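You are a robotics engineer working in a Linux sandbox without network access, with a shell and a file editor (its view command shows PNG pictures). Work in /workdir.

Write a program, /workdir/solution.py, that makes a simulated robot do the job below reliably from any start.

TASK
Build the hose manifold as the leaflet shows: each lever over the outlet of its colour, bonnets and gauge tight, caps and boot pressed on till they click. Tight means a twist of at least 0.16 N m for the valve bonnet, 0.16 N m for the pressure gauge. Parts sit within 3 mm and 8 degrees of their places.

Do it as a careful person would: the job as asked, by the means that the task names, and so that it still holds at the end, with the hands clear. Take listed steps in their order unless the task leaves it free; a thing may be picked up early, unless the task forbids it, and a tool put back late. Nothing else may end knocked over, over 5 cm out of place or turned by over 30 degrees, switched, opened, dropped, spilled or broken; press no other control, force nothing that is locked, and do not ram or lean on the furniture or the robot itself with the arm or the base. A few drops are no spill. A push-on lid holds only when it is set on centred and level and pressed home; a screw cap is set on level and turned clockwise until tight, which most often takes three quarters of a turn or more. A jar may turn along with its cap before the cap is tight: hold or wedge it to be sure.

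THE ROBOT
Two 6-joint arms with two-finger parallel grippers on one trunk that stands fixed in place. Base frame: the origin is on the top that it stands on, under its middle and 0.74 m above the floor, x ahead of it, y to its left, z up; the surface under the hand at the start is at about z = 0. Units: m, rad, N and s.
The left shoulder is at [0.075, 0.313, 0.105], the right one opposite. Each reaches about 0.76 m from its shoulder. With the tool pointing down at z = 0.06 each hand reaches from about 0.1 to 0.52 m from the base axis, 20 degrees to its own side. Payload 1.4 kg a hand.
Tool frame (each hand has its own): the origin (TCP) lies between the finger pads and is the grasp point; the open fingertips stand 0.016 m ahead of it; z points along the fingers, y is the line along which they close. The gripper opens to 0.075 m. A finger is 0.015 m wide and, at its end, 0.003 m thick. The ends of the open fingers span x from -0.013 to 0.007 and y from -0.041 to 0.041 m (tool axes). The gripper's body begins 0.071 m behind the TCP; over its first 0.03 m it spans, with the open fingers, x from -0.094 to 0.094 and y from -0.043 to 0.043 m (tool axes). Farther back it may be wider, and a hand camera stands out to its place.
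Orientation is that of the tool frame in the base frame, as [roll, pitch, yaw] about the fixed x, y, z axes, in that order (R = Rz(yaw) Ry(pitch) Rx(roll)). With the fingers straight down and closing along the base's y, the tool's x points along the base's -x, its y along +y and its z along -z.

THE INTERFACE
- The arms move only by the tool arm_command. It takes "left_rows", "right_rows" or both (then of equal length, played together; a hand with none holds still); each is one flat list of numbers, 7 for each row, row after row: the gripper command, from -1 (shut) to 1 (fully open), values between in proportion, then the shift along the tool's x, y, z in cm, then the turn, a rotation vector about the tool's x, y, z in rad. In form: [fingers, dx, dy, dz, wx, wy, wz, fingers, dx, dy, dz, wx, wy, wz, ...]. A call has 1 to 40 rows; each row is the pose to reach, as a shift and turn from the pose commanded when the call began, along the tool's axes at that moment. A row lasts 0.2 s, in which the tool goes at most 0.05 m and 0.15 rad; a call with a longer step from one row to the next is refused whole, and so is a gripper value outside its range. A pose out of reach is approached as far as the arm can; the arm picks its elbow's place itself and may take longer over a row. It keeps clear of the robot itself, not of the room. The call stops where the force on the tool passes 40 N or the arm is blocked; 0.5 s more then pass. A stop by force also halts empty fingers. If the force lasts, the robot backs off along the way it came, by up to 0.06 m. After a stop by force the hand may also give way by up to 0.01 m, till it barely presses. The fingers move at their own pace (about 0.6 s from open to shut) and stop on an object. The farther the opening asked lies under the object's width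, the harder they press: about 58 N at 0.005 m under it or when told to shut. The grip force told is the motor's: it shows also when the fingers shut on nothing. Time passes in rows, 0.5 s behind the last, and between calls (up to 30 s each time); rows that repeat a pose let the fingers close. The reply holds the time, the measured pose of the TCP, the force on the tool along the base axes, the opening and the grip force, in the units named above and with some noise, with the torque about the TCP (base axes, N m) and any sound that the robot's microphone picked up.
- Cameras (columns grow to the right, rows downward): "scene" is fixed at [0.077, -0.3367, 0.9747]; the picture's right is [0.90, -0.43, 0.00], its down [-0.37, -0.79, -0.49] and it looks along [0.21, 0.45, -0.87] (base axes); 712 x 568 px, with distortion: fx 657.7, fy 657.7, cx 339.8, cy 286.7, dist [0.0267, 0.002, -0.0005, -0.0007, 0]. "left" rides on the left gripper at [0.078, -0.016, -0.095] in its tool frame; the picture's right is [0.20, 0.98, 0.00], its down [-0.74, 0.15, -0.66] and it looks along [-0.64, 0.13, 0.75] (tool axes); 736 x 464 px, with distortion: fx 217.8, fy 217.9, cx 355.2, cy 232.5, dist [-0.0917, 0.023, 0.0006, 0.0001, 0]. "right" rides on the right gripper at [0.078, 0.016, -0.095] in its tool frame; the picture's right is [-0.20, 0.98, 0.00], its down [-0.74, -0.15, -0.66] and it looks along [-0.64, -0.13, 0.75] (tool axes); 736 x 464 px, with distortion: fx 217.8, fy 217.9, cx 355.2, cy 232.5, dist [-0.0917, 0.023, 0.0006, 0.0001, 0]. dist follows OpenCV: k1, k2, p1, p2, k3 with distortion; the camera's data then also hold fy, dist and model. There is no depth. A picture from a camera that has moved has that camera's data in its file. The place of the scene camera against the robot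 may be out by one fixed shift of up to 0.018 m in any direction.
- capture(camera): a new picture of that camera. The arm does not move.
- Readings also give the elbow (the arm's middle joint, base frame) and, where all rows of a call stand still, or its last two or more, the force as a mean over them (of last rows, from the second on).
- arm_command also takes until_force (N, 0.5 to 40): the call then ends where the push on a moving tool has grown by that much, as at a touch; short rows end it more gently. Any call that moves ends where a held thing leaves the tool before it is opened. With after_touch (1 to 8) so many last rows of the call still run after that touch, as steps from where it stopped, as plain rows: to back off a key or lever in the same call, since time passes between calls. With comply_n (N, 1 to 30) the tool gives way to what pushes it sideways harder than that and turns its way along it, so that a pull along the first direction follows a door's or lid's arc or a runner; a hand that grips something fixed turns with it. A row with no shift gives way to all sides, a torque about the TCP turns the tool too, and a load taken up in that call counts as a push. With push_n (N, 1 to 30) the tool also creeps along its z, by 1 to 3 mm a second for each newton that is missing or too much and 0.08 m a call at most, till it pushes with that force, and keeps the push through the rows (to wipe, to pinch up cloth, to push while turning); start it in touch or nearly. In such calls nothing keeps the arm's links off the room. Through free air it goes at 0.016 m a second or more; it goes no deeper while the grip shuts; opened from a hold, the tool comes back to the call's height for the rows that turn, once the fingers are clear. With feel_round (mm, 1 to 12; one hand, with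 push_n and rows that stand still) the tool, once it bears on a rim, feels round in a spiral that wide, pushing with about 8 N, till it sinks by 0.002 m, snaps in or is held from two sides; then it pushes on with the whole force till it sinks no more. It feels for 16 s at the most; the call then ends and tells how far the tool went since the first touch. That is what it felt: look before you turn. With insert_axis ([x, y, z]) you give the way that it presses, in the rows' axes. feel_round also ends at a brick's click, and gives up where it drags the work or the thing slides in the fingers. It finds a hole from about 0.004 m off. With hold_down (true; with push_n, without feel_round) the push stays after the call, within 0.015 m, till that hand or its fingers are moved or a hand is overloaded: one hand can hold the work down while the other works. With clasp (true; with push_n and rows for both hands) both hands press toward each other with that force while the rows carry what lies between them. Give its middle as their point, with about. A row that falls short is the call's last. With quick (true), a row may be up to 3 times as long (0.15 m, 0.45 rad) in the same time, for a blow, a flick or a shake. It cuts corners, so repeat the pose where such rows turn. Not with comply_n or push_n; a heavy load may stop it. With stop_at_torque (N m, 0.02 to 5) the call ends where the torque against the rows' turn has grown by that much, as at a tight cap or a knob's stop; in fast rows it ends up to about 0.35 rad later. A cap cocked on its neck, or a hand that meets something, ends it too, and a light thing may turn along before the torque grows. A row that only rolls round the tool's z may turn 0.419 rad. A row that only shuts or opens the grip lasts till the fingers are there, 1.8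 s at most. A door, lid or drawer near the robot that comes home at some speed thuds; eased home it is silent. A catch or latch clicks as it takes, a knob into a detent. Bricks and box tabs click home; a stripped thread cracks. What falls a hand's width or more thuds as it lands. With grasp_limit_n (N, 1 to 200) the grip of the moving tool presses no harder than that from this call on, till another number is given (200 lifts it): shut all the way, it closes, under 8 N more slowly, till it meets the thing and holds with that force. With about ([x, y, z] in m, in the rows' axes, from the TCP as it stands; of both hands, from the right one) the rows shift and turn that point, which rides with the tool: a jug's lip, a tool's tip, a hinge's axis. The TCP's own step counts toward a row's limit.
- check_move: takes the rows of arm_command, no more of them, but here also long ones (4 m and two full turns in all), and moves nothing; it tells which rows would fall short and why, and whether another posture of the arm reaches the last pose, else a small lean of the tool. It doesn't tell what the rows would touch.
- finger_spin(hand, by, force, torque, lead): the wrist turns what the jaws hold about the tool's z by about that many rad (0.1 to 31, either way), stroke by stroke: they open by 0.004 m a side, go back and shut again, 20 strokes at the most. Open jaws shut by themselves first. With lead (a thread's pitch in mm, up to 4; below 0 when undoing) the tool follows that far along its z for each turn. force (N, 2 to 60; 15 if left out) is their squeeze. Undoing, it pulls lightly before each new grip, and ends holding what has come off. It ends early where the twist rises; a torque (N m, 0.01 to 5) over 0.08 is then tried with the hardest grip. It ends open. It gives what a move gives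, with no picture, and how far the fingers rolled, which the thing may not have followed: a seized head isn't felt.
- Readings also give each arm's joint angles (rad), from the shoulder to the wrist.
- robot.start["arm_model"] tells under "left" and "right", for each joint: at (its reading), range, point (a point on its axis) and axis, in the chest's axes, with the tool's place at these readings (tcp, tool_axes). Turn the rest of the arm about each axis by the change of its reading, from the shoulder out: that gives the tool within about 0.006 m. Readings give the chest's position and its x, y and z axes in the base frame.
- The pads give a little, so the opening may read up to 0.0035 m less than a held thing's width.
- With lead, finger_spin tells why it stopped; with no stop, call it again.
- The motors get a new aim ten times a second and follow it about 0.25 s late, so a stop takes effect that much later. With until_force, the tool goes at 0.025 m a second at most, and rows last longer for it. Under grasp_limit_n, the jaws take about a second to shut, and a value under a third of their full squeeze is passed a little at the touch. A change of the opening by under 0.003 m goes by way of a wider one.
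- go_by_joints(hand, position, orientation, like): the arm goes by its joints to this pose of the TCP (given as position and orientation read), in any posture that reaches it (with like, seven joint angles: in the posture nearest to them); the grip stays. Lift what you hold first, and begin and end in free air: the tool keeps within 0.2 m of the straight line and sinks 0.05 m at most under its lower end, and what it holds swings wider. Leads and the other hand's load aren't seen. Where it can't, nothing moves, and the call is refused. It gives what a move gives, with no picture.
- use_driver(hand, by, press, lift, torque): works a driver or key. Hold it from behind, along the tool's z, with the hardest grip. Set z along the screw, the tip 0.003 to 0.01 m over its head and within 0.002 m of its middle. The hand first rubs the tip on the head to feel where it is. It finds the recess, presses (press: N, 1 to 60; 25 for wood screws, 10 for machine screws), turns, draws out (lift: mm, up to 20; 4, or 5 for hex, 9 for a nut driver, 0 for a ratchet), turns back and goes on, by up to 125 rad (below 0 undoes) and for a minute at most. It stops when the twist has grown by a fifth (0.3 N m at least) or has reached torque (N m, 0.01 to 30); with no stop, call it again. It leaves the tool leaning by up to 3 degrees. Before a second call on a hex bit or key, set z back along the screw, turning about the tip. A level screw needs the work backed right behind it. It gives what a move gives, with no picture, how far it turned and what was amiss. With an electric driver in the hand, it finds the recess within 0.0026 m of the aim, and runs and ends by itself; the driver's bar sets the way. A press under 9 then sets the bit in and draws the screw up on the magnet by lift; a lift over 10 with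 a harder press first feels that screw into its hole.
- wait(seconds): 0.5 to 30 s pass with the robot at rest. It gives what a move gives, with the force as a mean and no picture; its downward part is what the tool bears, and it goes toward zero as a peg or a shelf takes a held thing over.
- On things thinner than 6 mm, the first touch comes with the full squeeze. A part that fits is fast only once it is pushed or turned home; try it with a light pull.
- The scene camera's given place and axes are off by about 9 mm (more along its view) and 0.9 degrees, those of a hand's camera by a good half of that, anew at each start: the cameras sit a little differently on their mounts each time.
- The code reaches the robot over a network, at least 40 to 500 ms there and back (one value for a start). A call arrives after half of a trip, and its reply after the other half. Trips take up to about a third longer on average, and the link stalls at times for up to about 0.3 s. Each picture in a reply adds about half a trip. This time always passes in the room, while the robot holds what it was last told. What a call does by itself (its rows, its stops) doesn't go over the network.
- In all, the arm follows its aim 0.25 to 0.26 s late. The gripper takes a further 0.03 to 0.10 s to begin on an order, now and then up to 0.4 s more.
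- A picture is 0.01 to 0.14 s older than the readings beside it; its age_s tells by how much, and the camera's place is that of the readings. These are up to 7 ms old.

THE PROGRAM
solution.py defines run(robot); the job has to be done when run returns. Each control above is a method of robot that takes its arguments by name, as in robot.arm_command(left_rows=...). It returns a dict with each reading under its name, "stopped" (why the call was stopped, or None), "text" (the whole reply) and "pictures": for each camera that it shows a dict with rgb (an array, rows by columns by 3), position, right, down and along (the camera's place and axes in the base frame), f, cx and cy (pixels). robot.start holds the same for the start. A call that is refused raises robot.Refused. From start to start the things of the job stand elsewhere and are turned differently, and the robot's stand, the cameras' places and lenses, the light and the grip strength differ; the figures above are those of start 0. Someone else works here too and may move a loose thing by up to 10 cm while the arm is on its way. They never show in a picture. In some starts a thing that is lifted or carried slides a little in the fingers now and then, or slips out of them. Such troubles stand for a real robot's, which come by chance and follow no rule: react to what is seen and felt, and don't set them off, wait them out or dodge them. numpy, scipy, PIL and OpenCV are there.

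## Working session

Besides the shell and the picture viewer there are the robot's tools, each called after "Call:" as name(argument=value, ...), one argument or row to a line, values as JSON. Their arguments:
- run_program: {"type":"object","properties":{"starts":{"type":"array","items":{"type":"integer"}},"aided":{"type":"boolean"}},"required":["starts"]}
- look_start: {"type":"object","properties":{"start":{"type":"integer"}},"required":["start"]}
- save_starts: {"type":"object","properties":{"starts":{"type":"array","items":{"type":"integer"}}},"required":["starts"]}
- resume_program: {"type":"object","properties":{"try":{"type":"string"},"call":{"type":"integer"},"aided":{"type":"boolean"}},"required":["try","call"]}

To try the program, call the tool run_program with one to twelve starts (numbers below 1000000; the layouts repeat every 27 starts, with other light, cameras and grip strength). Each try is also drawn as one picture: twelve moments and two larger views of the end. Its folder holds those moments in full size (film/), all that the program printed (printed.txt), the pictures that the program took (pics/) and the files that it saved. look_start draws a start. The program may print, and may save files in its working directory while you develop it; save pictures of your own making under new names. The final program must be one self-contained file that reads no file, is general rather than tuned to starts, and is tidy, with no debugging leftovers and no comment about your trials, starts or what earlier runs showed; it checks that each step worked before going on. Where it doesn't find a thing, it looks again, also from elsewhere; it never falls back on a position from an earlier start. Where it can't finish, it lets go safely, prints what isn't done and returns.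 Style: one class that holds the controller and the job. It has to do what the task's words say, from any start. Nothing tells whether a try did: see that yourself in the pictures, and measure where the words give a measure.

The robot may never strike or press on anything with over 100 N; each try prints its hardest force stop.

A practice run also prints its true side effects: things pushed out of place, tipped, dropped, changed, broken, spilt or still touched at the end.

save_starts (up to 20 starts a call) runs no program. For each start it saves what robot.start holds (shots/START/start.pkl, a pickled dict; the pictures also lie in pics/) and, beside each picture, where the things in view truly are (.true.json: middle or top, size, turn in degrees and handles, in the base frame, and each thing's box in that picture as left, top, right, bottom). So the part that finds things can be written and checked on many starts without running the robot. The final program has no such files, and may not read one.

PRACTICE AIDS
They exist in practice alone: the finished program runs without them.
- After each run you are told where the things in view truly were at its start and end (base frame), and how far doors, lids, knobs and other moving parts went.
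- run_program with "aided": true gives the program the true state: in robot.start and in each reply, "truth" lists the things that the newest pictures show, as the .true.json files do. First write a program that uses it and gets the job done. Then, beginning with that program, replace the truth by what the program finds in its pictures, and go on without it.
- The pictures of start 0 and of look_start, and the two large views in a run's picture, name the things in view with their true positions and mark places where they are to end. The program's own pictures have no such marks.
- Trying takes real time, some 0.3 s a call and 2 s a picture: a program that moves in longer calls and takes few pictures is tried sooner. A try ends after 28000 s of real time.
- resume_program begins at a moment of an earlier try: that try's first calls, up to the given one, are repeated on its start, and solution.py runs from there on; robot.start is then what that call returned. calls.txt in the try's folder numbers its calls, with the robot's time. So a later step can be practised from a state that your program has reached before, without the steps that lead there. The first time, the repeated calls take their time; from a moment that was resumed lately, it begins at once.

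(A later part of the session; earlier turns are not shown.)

```bash
cd /workdir; cat src/c_motion.py
```

```text
class Trouble(Exception):
    """A step did not work."""


class DeadEnd(Exception):
    """A step can't be done."""


class ManifoldBuilder:
    def __init__(self, robot):
        self.robot, self.reply = robot, robot.start
        self.left, self.right = self.arms = [self.make_arm(name) for name in ("left", "right")]
        self.shots, self.marks, self.things = [], [], []  # pictures, all things ever seen, and those that lie about
        self.body, self.valves, self.port, self.leaflet = None, [], None, []
        self.fast = False  # whether the part in work has clicked home or has been screwed tight

    # ---------------------------------------------------------------- the arms

    def make_arm(self, name):
        start = self.robot.start
        model, chest = start["arm_model"][name], np.array(start["chest position"])
        tcp = pose(model["tcp"] + chest, Rotation.from_matrix(np.transpose(model["tool_axes"])).as_matrix())
        arm = Record(name=name, side=1 if name == "left" else -1, tip=tcp @ TIP, opening=WIDEST,
                     zero=np.array(model["at"])[JOINTS], limits=np.array(model["range"])[JOINTS].T,
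                     points=np.array(model["point"])[JOINTS] + chest, axes=unit(np.array(model["axis"])[JOINTS]),
                     errors=np.zeros(ERRORS), grey=None, width=start[name + "_width"], held=None, parked=False,
                     in_step=False, touches=[])
        arm.base = arm.points[0] * [1, 1, 0]
        arm.mount = inv(read_pose(start, name)) @ camera_pose(start["pictures"][name])
        arm.q = arm.aim = arm.zero
        return arm

    def forward(self, arm, q):
        """The fingertips' pose, and a point and the axis of each joint."""
        rotation, shift, points, axes = np.eye(3), np.zeros(3), [], []
        for point, axis, angle in zip(arm.points, arm.axes, q - arm.zero):
            points.append(rotation @ point + shift)
            axes.append(rotation @ axis)
            rotation = rotation @ turn(axis * angle)
            shift = points[-1] - rotation @ point
        return pose(shift, rotation) @ arm.tip, np.array(points), np.array(axes)

    def jacobian(self, arm, q, point=None):
        tip, points, axes = self.forward(arm, q)
        return np.vstack([np.cross(axes, (tip[:3, 3] if point is None else point) - points).T, axes.T])

    def inverse(self, arm, goal, q=None, margin=0.0):
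        """Joint angles for a pose of the fingertips, or None if it is out of reach."""
        if q is None:
            q = np.array([bearing(goal[:3, 3] - arm.base) * arm.axes[0, 2], 0.4, 1.4, 1.2, np.pi / 2, 0])
        weights = np.array([1, 1, 1, 0.2, 0.2, 0.2])
        for _ in range(25):
            tip, points, axes = self.forward(arm, q)
            error = np.r_[goal[:3, 3] - tip[:3, 3], cv2.Rodrigues(goal[:3, :3] @ tip[:3, :3].T)[0].ravel()] * weights
            if norm(error) < 2e-5:
                return q
            jacobian = np.vstack([np.cross(axes, tip[:3, 3] - points).T, axes.T]) * weights[:, None]
            step = jacobian.T @ np.linalg.solve(jacobian @ jacobian.T + 1e-6 * np.eye(6), error)
            q = np.clip(q + step * min(1, 0.5 / abs(step).max()), arm.limits[0] + margin, arm.limits[1] - margin)
        return None

    def weight_torque(self, arm, q):
        tip, points, axes = self.forward(arm, q)
        masses = [(1.5, (points[1] + points[2]) / 2, 2), (1.0, (points[2] + points[3]) / 2, 3),
                  (0.45, points[4], 4), (0.4, points[5], 5), (0.7, carry(tip, [0, 0, -0.106]), 6)]
        return sum(mass * (np.cross(centre - points, -9.81 * UP) * axes).sum(1) * (np.arange(6) < joints)
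                   for mass, centre, joints in masses)

    def bend(self, arm, q, errors):
        """By how much the joints truly lie off their readings."""
        return errors[:6] + errors[12:18] * self.weight_torque(arm, q)

    def footing(self, arm, errors):
        return pose(arm.base) @ nudge(np.r_[errors[18:], 0]) @ pose(-arm.base)

    def tip(self, arm, q=None, errors=None):
        """Where the fingertips truly are."""
        q, errors = arm.q if q is None else q, arm.errors if errors is None else errors
        return self.footing(arm, errors) @ self.forward(arm, q + self.bend(arm, q, errors))[0]

    def tip_height(self, arm, q=None, errors=None):
        """The height of the fingertips' lowest corner."""
        return carry(self.tip(arm, q, errors), FINGER[:2] * MM)[:, 2].min()

    def joints_for(self, arm, goal, q=None, margin=0.03):
        """The joint readings at which the fingertips truly are at goal, or None."""
        q = self.inverse(arm, inv(self.footing(arm, arm.errors)) @ goal, q)
        if q is None:
            return None
        q = q - self.bend(arm, q - arm.errors[:6], arm.errors)
        inside = (q > arm.limits[0] + margin).all() and (q < arm.limits[1] - margin).all()
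        return q if inside and q[2] > ELBOW_STRAIGHT + 4 * margin else None

    def blend(self, arm, tip, q, doubt):
        """The joint angles that best agree with a read pose and with the angles q, which may be off by doubt."""
        here, noise = self.forward(arm, q)[0], np.repeat([0.0001, 0.0006], 3)
        error = np.r_[(tip - here)[:3, 3], turn_of(tip[:3, :3] @ here[:3, :3].T)] / noise
        jacobian = self.jacobian(arm, q) / noise[:, None]
        return q + np.linalg.solve(jacobian.T @ jacobian + np.eye(6) / doubt ** 2, jacobian.T @ error)

    def note(self, arm, reply):
        self.reply = reply
        [self.say("   >>", l[:200]) for l in reply["text"].split("\n") if not l.startswith(("time", "left", "right", "chest", "taken", "stops so"))] #D
        arm.q = self.blend(arm, read_pose(reply, arm.name), np.array(reply[arm.name + "_joint angles"])[JOINTS], 0.0008)
        arm.width = reply[arm.name + "_width"]
        sounds = [word for word in re.findall("[a-z]+", reply["text"]) if word in ("snap", "pop")]
        if sounds:
            self.fast = sounds[-1] == "snap"

    def take_command(self, arm, q):
        """Makes the commanded pose known exactly."""
        tcp = self.forward(arm, q)[0] @ inv(TIP)
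        reply = self.robot.go_by_joints(hand=arm.name, position=tcp[:3, 3].tolist(),
                                        orientation=Rotation.from_matrix(tcp[:3, :3]).as_euler("xyz").tolist())
        arm.aim, arm.in_step = q, True
        self.note(arm, reply)

    def rows_for(self, arm, path):
        origin, numbers = inv(self.forward(arm, arm.aim)[0] @ inv(TIP)), []
        for q in path:
            step = origin @ self.forward(arm, q)[0] @ inv(TIP)
            numbers += [np.clip(2 * arm.opening / WIDEST - 1, -1, 1), *step[:3, 3] * 100, *turn_of(step[:3, :3])]
        return {arm.name + "_rows": [float(x) for x in numbers]}

    def drive(self, arm, path, opening=None, **options):
        """Commands the joint angles in path, one row each, with more rows where a step is too long."""
        if opening is not None:
            arm.opening = opening
        rows, last = [], arm.aim
        for q in np.clip(path, *(arm.limits + [[0.003], [-0.003]])):
            step = inv(self.forward(arm, last)[0] @ inv(TIP)) @ self.forward(arm, q)[0] @ inv(TIP)
            count = int(max(norm(step[:3, 3]) / 0.042, norm(turn_of(step[:3, :3])) / 0.13)) + 1
            rows += [last + (q - last) * (i + 1) / count for i in range(count)]
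            last = q
        for first in range(0, len(rows), 40):
            q = rows[first:first + 40][-1]
            before = arm.q #D
            reply = self.robot.arm_command(**self.rows_for(arm, rows[first:first + 40]), **options)
            arm.aim = arm.q if reply["stopped"] else q
            self.note(arm, reply)
            self.robot.lags.append((arm.side, arm.held and arm.held.kind, before, q, arm.q, rows[-4:], self.weight_torque(arm, arm.q), self.jacobian(arm, arm.q)[2])) #D
            if reply["stopped"] or "out of reach" in reply["text"]:
                arm.aim, arm.in_step = arm.q, False
            if arm.held and ("left the tool" in reply["text"] or arm.width < arm.held.width - 0.005):
                kind, arm.held = arm.held.kind, None
                raise Trouble(f"the {kind} slipped out of the fingers")
            if arm.aim is not q:
                return False
        return True

    def lead_for(self, arm, change, q=None):
        """How far the command must be ahead for the joints to move by change against friction and the held load."""
        q = arm.q if q is None else q
        friction = FRICTION + LOAD_FRICTION * abs(self.weight_torque(arm, q))
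        load = PARTS[arm.held.kind].mass * 9.81 * self.jacobian(arm, q)[2] / STIFFNESS if arm.held else 0
        return load + np.clip(change / 0.002, -1, 1) * friction

    def follow(self, arm, path, opening=None, rest=1, **options):
        """Moves the joints along path, allowing for their friction."""
        before = [arm.q, *path]
        aims = [q + self.lead_for(arm, q - before[max(i - 1, 0)], q) for i, q in enumerate(path)]
        return self.drive(arm, aims + aims[-1:] * rest, opening, **options)

    def joint_path(self, arm, poses):
        """Joint angles for poses. Where one is out of reach, the hand leans outward till it isn't."""
        path = [arm.q]
        for goal in poses:
            across = polar(bearing(goal[:3, 3] - arm.base) - np.pi / 2)
            leans = (pose(goal[:3, 3], turn(across * rad(lean)) @ goal[:3, :3]) for lean in range(0, 60, 2))
            solutions = (self.joints_for(arm, leaned, path[-1], margin=0.01) for leaned in leans)
            path.append(next((q for q in solutions if q is not None), None))
            if path[-1] is None:
                raise Trouble("a place is out of reach")
        return path[1:]

    def glide(self, arm, goal, step=0.015, **options):
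        """Moves the fingertips in a straight line."""
        start = self.tip(arm)
        shift, twist = goal[:3, 3] - start[:3, 3], turn_of(goal[:3, :3] @ start[:3, :3].T)
        count = int(max(norm(shift) / step, norm(twist) / 0.1)) + 1
        poses = [pose(start[:3, 3] + shift * share, turn(twist * share) @ start[:3, :3])
                 for share in np.arange(1, count + 1) / count]
        return self.follow(arm, self.joint_path(arm, poses), **options)

    def swing(self, arm, start, goal):
        """Poses from start to goal that go round the arm's base."""
        first, last = (bearing(end[:3, 3] - arm.base) for end in (start, goal))
        one, other = inv(upright(arm.base, first)) @ start, inv(upright(arm.base, last)) @ goal
        rolls = [wrap(bearing(end[:3, 1]) - np.pi / 2) for end in (one, other)]
        levels = [turn([0, 0, -roll]) @ end[:3, :3] for roll, end in zip(rolls, (one, other))]
        twist = turn_of(levels[1] @ levels[0].T)
        count = int(max((abs(last - first) * 0.5 + norm(other[:3, 3] - one[:3, 3])) / 0.035,
                        (abs(last - first) + abs(rolls[1] - rolls[0]) + norm(twist)) / 0.13)) + 1
        return [upright(arm.base, first + (last - first) * share) @ pose(
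            one[:3, 3] + (other[:3, 3] - one[:3, 3]) * share,
            turn([0, 0, rolls[0] + (rolls[1] - rolls[0]) * share]) @ turn(twist * share) @ levels[0])
            for share in np.arange(1, count + 1) / count]

    def route(self, arm, goal):
        """Joint angles that go up, round the arm's base over everything, and down to goal."""
        stops = []
        for end in (self.tip(arm), goal):
            hanging = max(end[2, 3] - carry(end, PALM_POINTS)[:, 2].min(), PARTS[arm.held.kind].grip if arm.held else 0)
            over = moved(end, UP * max(TRAVEL_HEIGHT + hanging - end[2, 3], 0))
            outward = end[:3, 3] * [1, 1, 0] - arm.base
            stops.append([end, over, moved(over, unit(outward) * min(SWING_REACH - norm(outward), 0))])
        nearby = norm((stops[0][0] - goal)[:2, 3]) < 0.06
        stops = stops[0][:3 - nearby] + stops[1][:3 - nearby][::-1]
        return self.joint_path(arm, [p for leg in zip(stops, stops[1:]) for p in self.swing(arm, *leg)])

    def fly(self, arm, goal, opening=None):
        if arm.parked:
            self.park(without(self.arms, arm)[0])
        arm.parked = False
        if not arm.in_step:
            self.take_command(arm, arm.q)
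        if not self.follow(arm, self.route(arm, goal), opening, rest=2):
            raise Trouble("the arm was stopped on its way")

    def park(self, arm):
        if not arm.parked:
            heading = arm.side * rad(40)
            self.fly(arm, hand_pose(arm.base + polar(heading, 0.27) + UP * 0.17, heading, rad(14)))
            arm.parked = True

    def steer(self, arm, goal, tolerance, point=(0, 0, 0), height_tolerance=0.0015, tries=7):
        """Brings a point of the hand to goal with three joints, while friction holds the others still.

        Two wrist joints move it over the table, the shoulder moves it up and down. A joint sticks
        on a short step, so it is tapped along by pulses."""
        extra = np.zeros(6)
        for attempt in range(tries + 1):
            here = carry(self.tip(arm), point)
            miss = goal - here
            if attempt == tries or (norm(miss[:2]) < tolerance and abs(miss[2]) < height_tolerance):
                self.say("      steer", attempt, miss) #D
                return
            jacobian, change = self.jacobian(arm, arm.q + arm.errors[:6], here)[:3], np.zeros(6)
            change[[1, 3, 4]] = np.linalg.lstsq(jacobian[:, [1, 3, 4]], miss, rcond=0.03)[0]
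            if abs(change[1] * jacobian[2, 1]) < 0.8 * height_tolerance:
                change[[1, 3, 4]] = 0, *np.linalg.lstsq(jacobian[:2, 3:5], miss[:2], rcond=0.03)[0]
            change[3:5] *= abs(change[3:5]) * norm(jacobian[:2, 3:5], axis=0) > 0.6 * tolerance
            start, way, short = arm.q, np.sign(change), (abs(change) < 0.009) & (STIFFNESS < 20)
            extra *= extra * way > 0
            step = start + 0.9 * change + self.lead_for(arm, way) + extra
            self.drive(arm, [step + short * (1.3 * change + 0.7 * FRICTION * way),
                             np.where(short, start + change + self.lead_for(arm, 0 * way), step)])
            extra += way * 0.004 * ((arm.q - start) * way < 0.4 * abs(change))

    def dip(self, arm, depth, rows=2):
        """Lowers (or lifts) the hand by the shoulder alone, which hardly moves it sideways; returns how far it sank."""
        height, change = self.tip(arm)[2, 3], np.zeros(6)
        change[1] = -depth / self.jacobian(arm, arm.q)[2, 1]
        lead = self.lead_for(arm, np.sign(change))
        self.drive(arm, [arm.q + lead + change * (row + 1) / rows for row in range(rows)])
        return height - self.tip(arm)[2, 3]

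    def dip_drift(self, arm, depth):
        """Where the hand gets to by such a dip."""
        way = self.jacobian(arm, arm.q)[:3, 1]
        return -way / way[2] * depth

    def touch_down(self, arm):
        """Lowers the hand till it bears on something."""
        step = 0.02 * abs(self.jacobian(arm, arm.q)[2, 1])
        for _ in range(6):
            sunk = self.dip(arm, step, rows=3)
            self.say("      touch", step, sunk, self.tip(arm)[:3, 3]) #D
            if sunk < 0.4 * step:
                return self.rest(arm)
        raise Trouble("the hand found nothing to bear on")

    def press(self, arm, force, point=(0, 0, 0)):
        """Presses straight down with a point of the hand for a moment."""
        start, load = arm.q, self.lead_for(arm, np.zeros(6))
        twist = self.jacobian(arm, start, carry(self.tip(arm), point))[2] * -force / STIFFNESS
        lead = self.lead_for(arm, np.clip(twist / 20, -0.001, 0.001))
        self.drive(arm, [start + lead + twist * share for share in (0.2, 0.4, 0.6, 0.8, 1, 1)])
        self.say("   press", force, self.tip(arm)[:3, 3], self.reply[arm.name + "_wrist_force"]) #D
        self.drive(arm, [start + load] * 2)

    def rest(self, arm, opening=None):
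        """Takes all strain off the arm where it stands, and sets the jaws."""
        self.drive(arm, [arm.q + self.lead_for(arm, np.zeros(6))] * (1 if opening is None else 4), opening)
```

```bash
cd /workdir; cat src/d_see.py
```

```text
    # ---------------------------------------------------------------- seeing

    def camera_at(self, arm, q, errors):
        return self.tip(arm, q, errors) @ arm.mount @ nudge(errors[6:12])

    def look(self, arm):
        picture = self.robot.capture(camera=arm.name)["pictures"][arm.name]
        arm.q = self.blend(arm, camera_pose(picture) @ inv(arm.mount), arm.q, 0.004)
        image = cv2.GaussianBlur(np.asarray(picture["rgb"], np.float32), (0, 0), 0.6)
        view = Record(arm=arm, q=arm.q, pose=self.camera_at(arm, arm.q, arm.errors), image=image,
                      focal=np.array([picture["f"], picture["fy"]]), centre=np.array([picture["cx"], picture["cy"]]),
                      distortion=picture["dist"], varied=None)
        shown = np.zeros(image.shape[:2], np.uint8)
        shown[3:350, 3:-3] = 1
        for side in (1, -1):
            finger = [(x, side * (arm.width / 2 + y), z) for x, y, z in FINGER * MM]
            pixels = to_pixels(view, carry(inv(arm.mount @ nudge(arm.errors[6:12])), finger))
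            hull = cv2.convexHull(np.round(pixels).astype(np.int32))
            cv2.fillConvexPoly(shown, hull, 0)
            cv2.polylines(shown, [hull], True, 0, 4 if arm.errors.any() else 16)
        view.open = shown > 0
        if arm.grey is None:
            arm.grey = self.table_colour(view)
        view.colours = colours_of(image, arm.grey)
        return view

    def table_colour(self, view):
        spots = np.stack(np.meshgrid(np.arange(0.15, 0.56, 0.01), np.arange(-0.2, 0.6, 0.01), [0]), -1).reshape(-1, 3)
        spots = spots[carry(inv(view.pose), spots)[:, 2] > 0.1]
        pixels = project(view, spots)
        colours = value_at(view.image, pixels[value_at(view.open, pixels)])
        colours = colours[(colours.max(1) < 245) & (colours.min(1) > 40)]
        return np.median(colours / colours.mean(1, keepdims=True), axis=0)

    def spot(self, view, slack, near=None):
        """The things that a picture shows; slack is how far the camera's height may be off."""
        found = [self.sight(view, thing.kind, thing.frame, slack, expected=True) for thing in self.things
                 if near is not None and norm(thing.middle - near) < 0.01]
        patches = [(kind, main_solid(kind)) for kind in SHAPES] + [("gauge", SHAPES["gauge"][2])]
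        for colour in {main.colour for _, main in patches}:
            mask = ((view.colours == colour) & view.open).astype(np.uint8)
            for contour in cv2.findContours(mask, cv2.RETR_EXTERNAL, cv2.CHAIN_APPROX_NONE)[0]:
                hull = cv2.convexHull(contour)
                if cv2.contourArea(hull) >= 25:
                    found += [self.sight(view, kind, frame, slack) for kind, main in patches if main.colour == colour
                              for frame in self.guesses(view, kind, main, hull, near)]
        kept = []
        for sighting in sorted(filter(None, found), key=lambda s: -s.score):
            if all(norm(sighting.pixel - other.pixel) * sighting.distance / view.focal[0] > 0.014 for other in kept):
                kept.append(sighting)
        return kept

    def guesses(self, view, kind, main, hull, near):
        """The ways in which a thing could rest so that its solid main shows as this patch of colour."""
        moments, eye, is_stem = cv2.moments(hull), view.pose[:3, 3], main is not main_solid(kind)
        pixel = np.array([moments["m10"], moments["m01"]]) / moments["m00"]
        for rest, headings in RESTS.get(kind, STANDING)[is_stem:]:
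            middle = carry(rest, middle_of(kind, main))
            place = on_level(view, pixel, middle[2])[0]
            if norm(place - eye) > 0.58 or (near is not None and norm((place - near)[:2]) > 0.15):
                continue
            if "lever" in kind:
                patch = cv2.moments((on_level(view, hull[:, 0], middle[2])[:, :2] / MM).astype(np.float32))
                place = np.array([patch["m10"] / patch["m00"] * MM, patch["m01"] / patch["m00"] * MM, middle[2]])
                headings = np.arctan2(2 * patch["mu11"], patch["mu20"] - patch["mu02"]) / 2 + np.array([0, np.pi])
            ranked = []
            for heading in headings:
                frame = upright(place, heading) @ pose(-middle) @ rest
                if main.colour == WHITE and frame[:3, 2] @ unit(eye - place) < 0.2:
                    continue
                shape = placed([Record(**{**vars(main), "edges": "T" if main.colour == WHITE else "TB"})], frame)
                model = cv2.convexHull(project(view, edges_of(shape, eye, 0.005)[0]).astype(np.float32))
                common, area = cv2.intersectConvexConvex(model, hull.astype(np.float32))[0], cv2.contourArea(model)
                overlap = common / (area + moments["m00"] - common)
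                if overlap < 0.2 and "lever" not in kind:
                    break
                if overlap > 0.5:
                    ranked.append((edge_score(view, SHAPES[kind], frame) if is_stem else overlap, frame))
            yield from (frame for _, frame in sorted(ranked, key=lambda r: -r[0])[:2])

    def sight(self, view, kind, frame, slack, expected=False):
        """Fits one thing near frame; None if it isn't there. For an expected thing, a clear outline is enough."""
        solids = SHAPES[kind][:2] if kind == "plug" else SHAPES[kind]
        turns = 0.2 if frame[2, 2] < 0.95 or not solids[0].round else 0
        frame, edges = fit(view, solids, frame, [0.01, 0.01, slack, 3 * slack, 3 * slack, turns], 6 if expected else 3,
                           pivot=middle_of(kind))
        colour, shown = colour_match(view, solids, frame) if edges > 0.35 else (0, 0)
        if expected and edges > 0.6:
            colour = max(colour, 0.6)
        if colour < 0.35 or shown < 0.7:
            return None
        middle = carry(frame, middle_of(kind))
        return Record(kind=kind, view=view, frame=frame, pixel=project(view, middle), jacobian=None,
                      score=edges * min(colour + 0.2, 1), distance=norm(middle - view.pose[:3, 3]))

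    def resting_frame(self, sighting, table=0.0):
        """Where a sighted thing rests, given that it rests on the table at that height."""
        kind, frame = sighting.kind, sighting.frame
        rest = min((rest for rest, _ in RESTS.get(kind, STANDING)), key=lambda r: abs(r[2, 2] - frame[2, 2]))
        middle = carry(rest, middle_of(kind))
        heading = bearing((frame @ inv(rest))[:3, 0])
        return upright(on_level(sighting.view, sighting.pixel, middle[2] + table)[0], heading) @ pose(-middle) @ rest

    def gather(self, sightings, gate):
        """Groups sightings into things."""
        things = []
        for sighting in sorted(sightings, key=lambda s: s.distance / s.score):
            frame = self.resting_frame(sighting)
            middle = carry(frame, middle_of(sighting.kind))
            same = [t for t in things if t.kind == sighting.kind and abs(t.middle[2] - middle[2]) < 1e-3
                    and all(s.view is not sighting.view for s in t.sightings)]
            thing = min(same, key=lambda t: norm(t.middle - middle), default=None)
            if thing and norm(thing.middle - middle) < gate * (sighting.distance / 0.3) ** 1.5:
                thing.sightings.append(sighting)
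            else:
                things.append(Record(kind=sighting.kind, frame=frame, middle=middle, sightings=[sighting]))
        return things

    def fingertip_pixels(self, views):
        """Where the tips of the open fingers show; they are what stays dark in all pictures."""
        light = np.percentile([view.image.mean(2) for view in views], 70, axis=0).astype(np.float32)
        arm, tips = views[0].arm, []
        for x, y in np.round(to_pixels(views[0], carry(inv(arm.mount), OPEN_TIPS))).astype(int):
            patch = cv2.resize(light[y - 28:y + 36, x - 28:x + 28], None, fx=4, fy=4, interpolation=cv2.INTER_CUBIC)
            dark = patch < (np.percentile(patch, 5) + np.median(patch[:100])) / 2
            labels = cv2.connectedComponents(dark.astype(np.uint8))[1]
            rows, columns = np.nonzero(labels == np.bincount(labels[-1], labels[-1] > 0).argmax())
            tips.append([(columns[rows < rows.min() + 10].mean() - 1.5) / 4 + x - 28, rows.min() / 4 - 0.5 + y - 28])
        return np.array(tips)

    def measures(self, view, points):
        """Where points, given in the camera's frame, show in the picture, and how far off they are."""
        return np.c_[to_pixels(view, points), norm(points, axis=1)]

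    def calibrate(self, marks, tolerance, rounds=3):
        """Finds the errors of the joints and camera mounts that make all sightings and touches agree."""
        marks = [mark for mark in marks if len(mark.sightings) > 1]
        size, changes = 2 * (ERRORS + len(marks)), 1e-5 * np.eye(ERRORS)
        for _ in range(rounds):
            normal, pull = np.eye(size) * 10, np.zeros(size)

            def add(columns, jacobian, miss, weight):
                normal[np.ix_(columns, columns)] += jacobian.T * weight @ jacobian
                pull[columns] += jacobian.T * weight @ miss

            for index, mark in enumerate(marks):
                for s in mark.sightings:
                    expected = self.measures(s.view, carry(inv(s.view.pose), mark.middle[None]))[0]
                    if s.jacobian is None:
                        points = [carry(v, mark.middle) for v in self.varied(s.view)]
                        points += [carry(inv(s.view.pose), mark.middle + 1e-5 * e) for e in np.eye(3)[:2]]
                        s.jacobian = (self.measures(s.view, np.array(points)) - expected).T / 1e-5
                    columns = np.r_[np.arange(ERRORS) + ERRORS * (s.view.arm is self.right),
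                                    2 * (ERRORS + index) + np.arange(2)]
                    noise = np.r_[[np.hypot(0.6, 0.12 / s.distance)] * 2, 0.1 * s.distance ** 2 if s.distance < 0.21 else 1]
                    miss = np.r_[s.pixel, s.distance] - expected
                    add(columns, s.jacobian, miss, (s.score / noise) ** 2 / (1 + (norm(miss / noise) / tolerance) ** 2))
            for index, arm in enumerate(self.arms):
                view, columns = next(v for v in self.shots if v.arm is arm), np.arange(ERRORS) + ERRORS * index
                tips = [to_pixels(view, carry(inv(arm.mount @ nudge(arm.errors[6:12] + 1e-5 * e)), OPEN_TIPS)).ravel()
                        for e in np.eye(7)[:, 1:]]
                add(columns[6:12], (np.array(tips[1:]) - tips[0]).T / 1e-5, arm.tip_pixels.ravel() - tips[0], 3.0)
                add(columns, np.diag(1 / ERROR_SIZES), -arm.errors / ERROR_SIZES, 1.0)
                for touch in arm.touches:
                    height = self.tip_height(arm, touch.q)
                    if touch.slope is None:
                        touch.slope = np.array([[self.tip_height(arm, touch.q, arm.errors + e) - height for e in changes]]) / 1e-5
                    add(columns, touch.slope, np.array([-height]), 1 / (0.0005 ** 2 + (height / 6) ** 2))
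            step = np.linalg.solve(normal, pull)
            for index, arm in enumerate(self.arms):
                arm.errors = arm.errors + step[ERRORS * index:ERRORS * (index + 1)]
            for mark, shift in zip(marks, step[2 * ERRORS:].reshape(-1, 2)):
                mark.middle, mark.frame = mark.middle + [*shift, 0], moved(mark.frame, [*shift, 0])
            for view in self.shots:
                view.pose = self.camera_at(view.arm, view.q, view.arm.errors)

    def varied(self, view):
        """The base frame as the camera sees it, with each error of the arm changed a little."""
        if view.varied is None or view.varied[0] is not view.pose:
            view.varied = view.pose, [inv(self.camera_at(view.arm, view.q, view.arm.errors + 1e-5 * e)) for e in np.eye(ERRORS)]
        return view.varied[1]

    def map_table(self, views):
        """Calibrates the arms from these pictures and lists the things in them, the surest first."""
        self.shots += views
        sightings = [s for view in views for s in self.spot(view, 0.012) if s.score > 0.45]
        for gate, tolerance, distance in ((0.03, 12, 0.36), (0.02, 5, 0.45), (0.01, 2.5, 0.6)):
            self.calibrate(self.gather([s for s in sightings if s.distance < distance], gate), tolerance)
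        sightings = [s for view in views for s in self.spot(view, 0.002) if s.score > 0.4]
        things = self.gather(sightings, 0.006)
        self.calibrate(things, 1.5)
        for thing in things:
            thing.support = sum(s.score ** 2 for s in thing.sightings)
        return things

    def lies_free(self, sighting):
        """Whether this can be a loose thing, rather than a piece of the manifold or a drawing on the leaflet."""
        eye, fixtures = sighting.view.pose[:3, 3], self.fixtures()
        middle = carry(self.resting_frame(sighting), middle_of(sighting.kind))[None]
        return (sighting.kind not in ("seat", "port") and cast(fixtures, eye, middle - eye)[0][0] > 1
                and clearance(fixtures, middle)[0] > 0)

    def update_map(self, view, near=None):
        """Enters what a new picture shows lying about; returns those things."""
        shown = []
        for sighting in self.spot(view, 0.004, near):
            if sighting.score < 0.4 or not self.lies_free(sighting):
                continue
            frame = self.resting_frame(sighting)
            middle = carry(frame, middle_of(sighting.kind))
            same = [t for t in self.things if t.kind == sighting.kind and norm(t.middle - middle) < 0.02
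                    and abs(t.frame[2, 2] - frame[2, 2]) < 0.1 and all(t is not other for other in shown)]
            thing = max(same, key=lambda t: t.support, default=None)
            if thing is None:
                thing = self.enter_thing(sighting.kind, frame, 0)
            if all(sighting.distance / sighting.score < s.distance / s.score for s in thing.sightings):
                thing.frame = moved(frame, thing.middle - middle)
            thing.sightings.append(sighting)
            thing.support += sighting.score ** 2
            shown.append(thing)
        view.image = view.colours = view.open = None
        self.shots.append(view)
        for tolerance in (5, 1.5):
            self.calibrate(self.marks, tolerance, rounds=1)
        return shown

    def enter_thing(self, kind, frame, support):
        thing = Record(kind=kind, frame=frame, middle=carry(frame, middle_of(kind)), sightings=[], support=support)
        self.things.append(thing)
        self.marks.append(thing)
        return thing
```

```bash
cd /workdir; sed -n 1,380p src/e_job.py
```

```text
    # ---------------------------------------------------------------- the survey

    def tour(self, arm, aside=0):
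        """Takes pictures of the arm's side of the table, from lookouts that are turned aside by some degrees."""
        for index, (heading, reach, height, tilt, roll) in enumerate(LOOKOUTS[arm.name]):
            heading = rad(heading + arm.side * aside)
            goal = hand_pose(arm.base + polar(heading, reach) + UP * height, heading, rad(tilt), rad(roll + aside))
            if index:
                self.follow(arm, self.joint_path(arm, self.swing(arm, self.tip(arm), goal)))
            else:
                self.fly(arm, goal, WIDEST)
            yield self.look(arm)

    def survey(self):
        """Calibrates the arms, and finds the manifold and the parts."""
        self.park(self.left)
        self.park(self.right)
        views = []
        for arm in (self.right, self.left):
            views += self.tour(arm)
            arm.tip_pixels = self.fingertip_pixels([view for view in views if view.arm is arm])
        self.marks = self.map_table(views)
        self.find_body(views)
        self.find_leaflet(views)
        for thing in self.marks:
            thing.support = sum(s.score ** 2 for s in thing.sightings if self.lies_free(s))
        for thing in sorted(self.marks, key=lambda t: -t.support):
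            if thing.support > 0.45 and all(norm((thing.middle - other.middle)[:2]) > 0.022 for other in self.things):
                self.things.append(thing)
        for view in views:
            view.image = view.colours = view.open = None
        self.say("errors", *[a.errors[k:k + 6] for a in self.arms for k in (0, 6)]) #D
        self.say("body", self.body[:3, 3], np.degrees(bearing(self.body[:3, 0])), [v.name for v in self.valves]) #D
        self.say("things", " | ".join(k + " " + " ".join("%.1f%s" % (t.support, "L" * int(t.frame[2, 2] < .9)) for t in self.things if t.kind == k) for k in SHAPES)) #D

    def find_body(self, views):
        """Finds the manifold from its seats and port, and reads the colours of its outlets."""
        places = np.array([(0, PITCH, 0), (0, 0, 0), (0, -PITCH, 0), PORT])
        kinds = ("seat", "seat", "seat", "port")

        def matches(body):
            return [(place, t) for place, kind in zip(places, kinds) for t in self.marks
                    if t.kind == kind and norm((carry(body, place) - t.middle)[:2]) < 0.007]

        marks = [t for t in self.marks if t.kind in kinds]
        bodies = [upright(one.middle * [1, 1, 0], bearing(other.middle - one.middle) - bearing(places[j] - places[i]))
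                  @ pose(-places[i]) for one, other in permutations(marks, 2) for i, j in permutations(range(4), 2)
                  if (one.kind, other.kind) == (kinds[i], kinds[j])]
        found = max(map(matches, bodies), key=lambda pairs: sum(t.support ** 0.5 for _, t in pairs), default=[])
        if len(found) < 3:
            raise Trouble("the manifold is not in sight")
        model, seen = np.array([p for p, _ in found]), np.array([t.middle * [1, 1, 0] for _, t in found])
        one, other = model - model.mean(0), seen - seen.mean(0)
        self.body = upright(seen.mean(0), np.arctan2(np.cross(one, other)[:, 2].sum(), (one * other).sum())) @ pose(-model.mean(0))
        band = np.array([(x, 22 * np.sin(a), 30 + 22 * np.cos(a)) for x in (-49, -45, -41) for a in (-0.6, 0, 0.6)]) * MM
        names, votes = ("green", "yellow", "blue"), np.zeros((3, 3))
        for view, (index, place) in product(views, enumerate(places[:3])):
            points = carry(self.body, place + band)
            if unit(carry(inv(view.pose), points))[:, 2].min() > 0.55:
                pixels = project(view, points)
                colours = value_at(view.colours, pixels)[value_at(view.open, pixels)]
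                votes[index] += [(colours == colour).sum() for colour in (GREEN, BRASS, BLUE)]
        self.say("votes", votes.tolist()) #D
        order = max(permutations(range(3)), key=lambda order: votes[range(3), order].sum())
        *self.valves, self.port = (Record(name=name, frame=self.body @ pose(place), solids=SHAPES[kind], done=[],
                                          heading=0.0)
                                   for name, place, kind in zip([*(names[i] for i in order), "port"], places, kinds))

    def find_leaflet(self, views):
        """Finds the foot of the leaflet behind the manifold, which shows as a straight step from grey to white."""
        ahead, aside = self.body[0, 3] + np.arange(0.08, 0.3, 0.002), self.body[1, 3] + np.arange(-0.45, 0.45, 0.005)
        spots = np.stack(np.meshgrid(ahead, aside, [0], indexing="ij"), -1).reshape(-1, 3)
        total = count = 0
        for view in views:
            pixels, eye = project(view, spots), view.pose[:3, 3]
            shows = value_at(view.open, pixels) & (unit(carry(inv(view.pose), spots))[:, 2] > 0.45)
            shows = (shows & (cast(self.fixtures(), eye, spots - eye)[0] > 1)).reshape(len(ahead), -1)
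            light = np.log(value_at(view.image, pixels).mean(1) + 1).reshape(len(ahead), -1)
            both = shows[6:] & shows[:-6]
            total, count = total + both * np.clip(light[6:] - light[:-6], -0.25, 0.25), count + both
        width = round(2 * LEAFLET[0].half[1] / 0.005)
        steps = cv2.blur(total / np.maximum(count, 1), (width, 3), borderType=cv2.BORDER_CONSTANT)
        row, column = np.unravel_index(steps.argmax(), steps.shape)
        self.say("leaflet", np.array([ahead[row + 3], aside[column]]), "%.2f" % steps.max()) #D
        self.leaflet = placed(LEAFLET, pose((ahead[row + 3], aside[column], 0)))

    def fixtures(self):
        stations = [s for station in (*self.valves, self.port) for s in placed(station.solids, station.frame)]
        return placed(BODY, self.body) + stations + self.leaflet

    def obstacles(self, arm, near, but=None, reach=0.17):
        """The solids round a place that an arm has to keep clear of."""
        solids = [s for thing in without(self.things, but) for s in placed(SHAPES[thing.kind], thing.frame)]
        solids += self.fixtures() + ROBOT + placed(ARM_BASE, pose(without(self.arms, arm)[0].base))
        return [s for s in solids if norm((s.frame[:3, 3] - near)[:2]) < reach + norm(s.half)]

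    def obstacles_round(self, station):
        foot = station.frame[:3, 3]
        return [s for s in self.obstacles(self.left, foot) if norm((s.frame[:3, 3] - foot)[:2]) > 0.03]

    # ---------------------------------------------------------------- planning

    def room_for(self, arm, hand, opening, obstacles, rise=0.012):
        """How much room the hand has in a pose, which counts as little when the arm is nearly stretched.

        It is below zero if the hand can't get there, or can't rise from there."""
        finger = FINGER_POINTS + [0, opening / 2, 0]
        local = np.vstack([finger, finger * [1, -1, 1], PALM_POINTS])
        points = carry(hand, local)
        room = min(clearance(obstacles, points).min(), points[local[:, 2] < -0.05, 2].min() + 0.004)
        outward = (hand[:3, 3] - arm.base) * [1, 1, 0]
        for back in np.arange(0, norm(outward) - SWING_REACH, 0.05):
            room = min(room, clearance(self.leaflet, points + UP * 0.1 - unit(outward) * back).min())
        q = self.joints_for(arm, hand) if room > 0 else None
        if q is None or self.joints_for(arm, moved(hand, UP * rise), q) is None:
            return -1
        return min(room, 0.035 * (q[2] - ELBOW_STRAIGHT) ** 2)

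    def near_base(self, arm, hand):
        fingertips, camera = (norm((frame[:3, 3] - arm.base)[:2]) for frame in (hand, hand @ arm.mount))
        return fingertips < 0.19 or camera < 0.11

    def clears_itself(self, arm, hand):
        """Whether the robot finds that the arm gets to a pose without meeting its own base."""
        try:
            path = self.route(arm, hand)
            answer = self.robot.check_move(**self.rows_for(arm, path[::-(len(path) // 30 + 1)][::-1]))["text"]
        except (Trouble, self.robot.Refused):
            return False
        self.say("      check", answer[:150]) #D
        return "robot's body" not in answer

    def opening_for(self, kind):
        return min(PARTS[kind].width + 0.022, WIDEST)

    def holding(self, in_hand, foot, heading):
        """The hand's pose that holds a thing upright with its foot there."""
        return upright(foot, heading) @ inv(in_hand)

    def can_mount(self, kind, in_hand, station, heading):
        part, foot = PARTS[kind], station.frame[:3, 3]
        obstacles = self.obstacles_round(station)
        low = max(part.home, 0.075 - part.grip)
        hand = self.holding(in_hand, foot + UP * low, heading)
        return self.room_for(self.left, hand, self.opening_for(kind), obstacles, top_of(station.solids) + 0.01 - low) > 0.008

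    def mounting_heading(self, kind, in_hand, station):
        """Which way a part, held like this, should point as it is mounted; None if it can't be mounted so."""
        inward = bearing(self.left.base - station.frame[:3, 3])
        headings = [station.heading] if "lever" in kind else inward + rad([0, 12, -12, 24, -24, 36, -36])
        return next((heading for heading in headings if self.can_mount(kind, in_hand, station, heading)), None)

    def lever_heading(self, kind, valve):
        """The way nearest to its outlet in which a lever can be set on."""
        outlet, inward = bearing(-self.body[:3, 0]), bearing(self.left.base - valve.frame[:3, 3])
        for heading in outlet + np.sign(wrap(inward - outlet)) * rad(np.arange(0, 66, 8)):
            if abs(wrap(heading - inward)) < rad(62) and self.can_mount(
                    kind, inv(hand_pose(UP * 0.003, np.pi, rad(26))), valve, heading):
                return heading
        raise DeadEnd(f"the {valve.name} valve is out of reach")

    def grasps(self, thing):
        """The ways of gripping a thing, the handiest first."""
        kind, lean, found = thing.kind, thing.frame[:3, 2], []
        for arm in self.arms:
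            outward, reach = bearing(thing.middle - arm.base), norm((thing.middle - arm.base)[:2])
            if reach > 0.78 or arm.side * outward < rad(-125):
                continue
            handiest, weight = (outward + arm.side * rad(30), 0.5) if reach < 0.17 else (outward, 0.12)
            if "lever" in kind:
                heading = bearing(thing.frame[:3, 0])
                ways = [(heading + np.pi, 0, 0)] + [(heading + flip + rad(skew), rad(skew), 0.055)
                                                   for flip in (0, np.pi) for skew in range(-48, 49, 12)]
            elif lean[2] < 0.95:
                ways = [(bearing(lean) + flip, 0, 0) for flip in (0, np.pi)]
            else:
                ways = [(outward + rad(offset), 0, 0) for offset in range(-105, 106, 15)]
            lowest = -44 if lean[2] < 0.95 else -20 if reach < 0.17 else 7
            for (yaw, skew, along), tilt in product(ways, range(lowest, 70 if reach > 0.5 else 47, 3)):
                grasp = Record(thing=thing, arm=arm, yaw=yaw, tilt=rad(tilt), skew=skew, along=along,
                               opening=min(self.opening_for(kind) + 0.03 * abs(skew), WIDEST))
                in_hand = tilt + np.degrees(np.arcsin(np.clip(lean @ polar(yaw), -1, 1)))
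                grasp.direct = arm is self.left and not along and 0 <= in_hand <= 31
                grasp.cost = (abs((in_hand if grasp.direct else tilt) - PARTS[kind].tilt) + 0.4 * abs(np.degrees(skew))
                              + weight * abs(np.degrees(wrap(yaw - handiest))) + RELAY_COST * (not grasp.direct))
                found.append(grasp)
        return sorted(found, key=lambda grasp: grasp.cost)

    def grasp_poses(self, grasp, frame):
        """The hand's pose for a grasp of a thing at frame, and that thing's pose in the shut hand."""
        kind, height = grasp.thing.kind, PARTS[grasp.thing.kind].grip
        above = (height == 0) * 0.009 * abs(np.sin(grasp.tilt)) - 0.005 * norm(frame[:2, 2])
        hand = hand_pose(carry(frame, (grasp.along, 0, height)) + UP * above, grasp.yaw, grasp.tilt)
        if "lever" in kind:
            heading = grasp.yaw + np.round((bearing(frame[:3, 0]) - grasp.yaw) / np.pi) * np.pi
            return hand, inv(hand) @ upright(carry(frame, (grasp.along, 0, 0)), heading) @ pose((-grasp.along, 0, 0))
        across = unit(np.cross(-hand[:3, 1], frame[:3, 2]))
        return hand, inv(hand) @ pose(frame[:3, 3], np.c_[across, np.cross(frame[:3, 2], across), frame[:3, 2]])

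    def plan(self, thing, station):
        """The best grasp from which a thing can be mounted, or put down in a better place."""
        obstacles = {arm.name: self.obstacles(arm, thing.middle, but=thing) for arm in self.arms}
        best, headings, questions = None, {}, {False: 0, True: 0}
        for grasp in self.grasps(thing):
            if best and grasp.cost > best.cost:
                break
            arm, (hand, in_hand) = grasp.arm, self.grasp_poses(grasp, thing.frame)
            room = self.room_for(arm, hand, grasp.opening, obstacles[arm.name])
            if room < 0.001:
                continue
            if grasp.direct and grasp.tilt not in headings:
                headings[grasp.tilt] = self.mounting_heading(thing.kind, in_hand, station)
            heading = headings[grasp.tilt] if grasp.direct else None
            if heading is None and all(carry(stance @ inv(in_hand), PALM_POINTS)[:, 2].min() < 0 for stance in stances(thing.kind)):
                continue
            cost = grasp.cost + 2000 * max(0.012 - room, 0) + 8000 * max(0.004 - room, 0)
            cost += 2 * RELAY_COST * (grasp.direct and heading is None)
            if best and cost >= best.cost:
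                continue
            if self.near_base(arm, hand):
                questions[grasp.direct] += 1
                if questions[grasp.direct] > 20 or not self.clears_itself(arm, hand):
                    continue
            best = Record(**{**vars(grasp), "cost": cost, "room": room, "heading": heading})
        return best

    def free_place(self, arm):
        """The pose in which to put the held thing down, so that the left hand can take it well."""
        kind, in_hand = arm.held.kind, arm.held.frame
        spots = np.array([(x, y, 0.0) for x in np.arange(0.1, 0.5, 0.02) for y in np.arange(-0.14, 0.7, 0.02)])
        free = clearance(self.obstacles(arm, spots.mean(0), reach=1), spots)
        reach, own = (norm(spots - a.base, axis=1) for a in (self.left, arm))
        costs = 600 * np.maximum(0.075 - free, 0) + 60 * abs(reach - 0.33) + 150 * np.maximum(own - 0.38, 0)
        costs += 1000 * np.maximum(0.23 - np.minimum(reach, own), 0)
        facing = (self.left if "lever" in kind else arm).base
        places = [(costs[i] + 0.1 * abs(offset) + 30 * (stance[2, 2] < 0.95),
                   upright(spots[i], bearing(facing - spots[i]) + rad(offset)) @ stance)
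                  for i in np.argsort(costs)[:60] for offset in range(-180, 180, 15) for stance in stances(kind)
                  if carry(stance @ inv(in_hand), PALM_POINTS)[:, 2].min() > 0]
        for _, frame in sorted(places, key=lambda place: place[0]):
            spot, hand = frame[:3, 3], frame @ inv(in_hand)
            if frame[:3, 2] @ unit(spot - self.left.base) < -0.05:
                continue
            obstacles, points = self.obstacles(arm, spot), edges_of(placed(SHAPES[kind], frame), spot + UP, 0.01)[0]
            if (clearance(obstacles, points).min() > 0.012 and self.room_for(arm, hand, self.opening_for(kind), obstacles) > 0.004
                    and (not self.near_base(arm, hand) or self.clears_itself(arm, hand))):
                return frame
        raise Trouble(f"there is no room to put the {kind} down")

    # ---------------------------------------------------------------- taking and putting down

    def fetch(self, kind, station):
        """Gets a part into the left hand, held so that it can be mounted; returns which way it should point then."""
        asides = [9, 18]
        for _ in range(12):
            wanted = 1 if station is self.port or "lever" in kind else sum(kind not in v.done for v in self.valves)
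            things = sorted((t for t in self.things if t.kind == kind), key=lambda t: -t.support)[:wanted]
            grasp = min(filter(None, (self.plan(thing, station) for thing in things)), key=lambda g: g.cost, default=None)
            if (grasp is None or grasp.room < 0.0025) and any(self.drag(*way) for way in product(things, self.arms)):
                continue
            if grasp is None and not asides:
                raise DeadEnd(f"no {kind} is within reach")
            if grasp is None:
                self.search(kind, asides.pop(0))
            elif self.pick(grasp):
                if grasp.heading is not None:
                    return grasp.heading
                self.put_down(grasp.arm)
        raise Trouble(f"the {kind} could not be picked up")

    def search(self, kind, aside):
        """Looks over the table again, from other places, till a thing of a kind is well seen."""
        self.say("search", kind) #D
        self.things = [t for t in self.things if t.kind != kind]
        for arm in sorted(self.arms, key=lambda arm: arm.parked):
            for view in self.tour(arm, aside):
                if any(t.kind == kind and t.support > 1.2 for t in self.update_map(view)):
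                    return

    def find_below(self, arm, thing, hand, opening):
        """Looks at a thing from over the hand's pose at it; whether it still lies there."""
        planned, axis = thing.frame, 0 if "lever" in thing.kind else 2
        self.fly(arm, moved(hand, UP * 0.085), opening)
        if not self.sees(self.look(arm), thing):
            self.say("   not seen") #D
            self.things = without(self.things, thing)
            return False
        thing.frame = self.resting_frame(thing.sightings[-1])
        thing.middle = carry(thing.frame, middle_of(thing.kind))
        self.say("   look1", (thing.frame - planned)[:3, 3], "%.2f" % thing.sightings[-1].score) #D
        return norm((thing.frame - planned)[:3, 3]) < 0.012 and thing.frame[:3, axis] @ planned[:3, axis] > np.cos(rad(12))

    def drag(self, thing, arm):
        """Draws a far, flat thing nearer with the shut fingertips on its top; False if that can't be tried.

        The hand lies on its side for this, which lets it reach farther."""
        solids = SHAPES[thing.kind]
        if top_of(solids) > 0.03 or not 0.55 < norm(thing.middle - arm.base) < 0.8:
            return False
        outward, obstacles = bearing(thing.middle - arm.base), self.obstacles(arm, thing.middle, but=thing)
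        rim = edges_of(placed(solids, thing.frame), thing.middle + UP, 0.01)[0]

        def hands(shift, tilt, roll):
            top = thing.middle * [1, 1, 0] + UP * (main_solid(thing.kind).high + 0.003)
            return [hand_pose(top + shift * share, outward, tilt, roll) for share in np.linspace(0, 1, 10)]

        def merit(way):
            room = min(self.room_for(arm, hand, 0, obstacles) for hand in hands(*way)[::3])
            return min(room, 0.006) + 0.05 * (way[0] @ polar(outward + np.pi) - 0.01 * way[1]) if room > 0.002 else -1

        shifts = [polar(outward + rad(aside), -length) for aside in range(-60, 61, 20) for length in (0.05, 0.09)]
        shifts = [shift for shift in shifts if all(clearance(obstacles, rim + shift * share).min() > 0.012 for share in (0.5, 1))]
        way = max(product(shifts, rad(np.arange(40, 65, 4)), rad([90, -90])), key=merit, default=None)
        if way is None or merit(way) < 0:
            return False
        self.say("drag", thing.kind, arm.name, thing.middle, way[0], np.degrees(way[1]), np.degrees(way[2])) #D
        if self.find_below(arm, thing, hands(*way)[0], 0.04):
            self.glide(arm, moved(hands(*way)[0], UP * 0.012), opening=0, rest=2)
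            self.touch_down(arm)
            path = self.joint_path(arm, hands(*way))
            self.follow(arm, [q - 7 * self.jacobian(arm, q)[2] / STIFFNESS for q in [arm.q] * 2 + path])
            self.say("   dragged to", self.tip(arm)[:3, 3], self.reply[arm.name + "_wrist_force"]) #D
            self.rest(arm)
            self.glide(arm, moved(self.tip(arm), UP * 0.05))
            self.things = without(self.things, thing)
            self.enter_thing(thing.kind, moved(thing.frame, way[0]), 10)
        return True

    def pick(self, grasp):
        """Picks a thing up; False if it isn't where it was."""
        arm, thing, part = grasp.arm, grasp.thing, PARTS[grasp.thing.kind]
        self.say("pick", thing.kind, arm.name, thing.middle, "yaw %.0f tilt %.0f skew %.0f" % tuple(np.degrees([wrap(grasp.yaw - bearing(thing.middle - arm.base)), grasp.tilt, grasp.skew])), "room %.0f" % (1000 * grasp.room), "direct" if grasp.heading is not None else "relay") #D
        for _ in range(2):
            planned = thing.frame
            if not self.find_below(arm, thing, self.grasp_poses(grasp, planned)[0], grasp.opening):
                return False
            frame = thing.frame
            if "lever" in thing.kind:
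                grasp.yaw += wrap(bearing(frame[:3, 0]) - bearing(planned[:3, 0]))
            hand = self.grasp_poses(grasp, frame)[0]
            if self.room_for(arm, hand, grasp.opening, self.obstacles(arm, thing.middle, but=thing)) < min(0.001, grasp.room / 4):
                self.say("   no room") #D
                return False
            self.glide(arm, moved(hand, UP * 0.016), rest=2)
            if self.sees(self.look(arm), thing):
                break
            self.say("   look2 failed") #D
        sighting = thing.sightings[-1]
        self.say("   look2", (self.resting_frame(sighting) - frame)[:3, 3], "%.2f" % sighting.score, "depth z %.1f" % (1000 * sighting.frame[2, 3])) #D
        table = 0.8 * np.clip(carry(sighting.frame, middle_of(thing.kind))[2] - thing.middle[2], -0.006, 0.006)
        hand, in_hand = self.grasp_poses(grasp, self.resting_frame(sighting, table))
        if part.grip:
            self.steer(arm, hand[:3, 3], 0.001, height_tolerance=0.0012)
        for _ in range(0 if part.grip else 2):
            self.steer(arm, hand[:3, 3] - self.dip_drift(arm, 0.007), 0.001, height_tolerance=0.002)
            self.touch_down(arm)
            arm.touches.append(Record(q=arm.q, slope=None))
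            hand, in_hand = self.grasp_poses(grasp, self.resting_frame(sighting, self.tip_height(arm)))
            self.say("   TOUCH %s %.1f" % (arm.name, 1000 * self.tip_height(arm)), "r %.2f" % norm((hand[:3, 3] - arm.base)[:2]), (hand - self.tip(arm))[:3, 3]) #D
            if norm((hand - self.tip(arm))[:2, 3]) < 0.003:
                break
        in_hand = inv(self.tip(arm)) @ hand @ in_hand
        in_hand[1, 3] -= carry(in_hand, (grasp.along, 0, part.grip))[1]
        self.grip(arm, thing.kind, in_hand, HANDLE_WIDTH if grasp.along else part.width)
        self.things = [other for other in self.things if norm(other.middle - thing.middle) > 0.02]
        self.glide(arm, moved(self.tip(arm), UP * 0.03), rest=2)
        self.see_held(self.look(arm), depth=0.0015 if part.grip else 0.0004)
        return True

    def sees(self, view, thing):
        return any(shown is thing for shown in self.update_map(view, thing.middle))

    def grip(self, arm, kind, in_hand, width):
        self.rest(arm, 0)
        self.say("   width", arm.width, in_hand[:3, 3]) #D
        if not -0.001 < arm.width - width < 0.002:
            self.rest(arm, self.opening_for(kind))
            raise Trouble(f"the fingers did not get hold of the {kind}")
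        arm.held = Record(kind=kind, frame=in_hand, width=arm.width)
```

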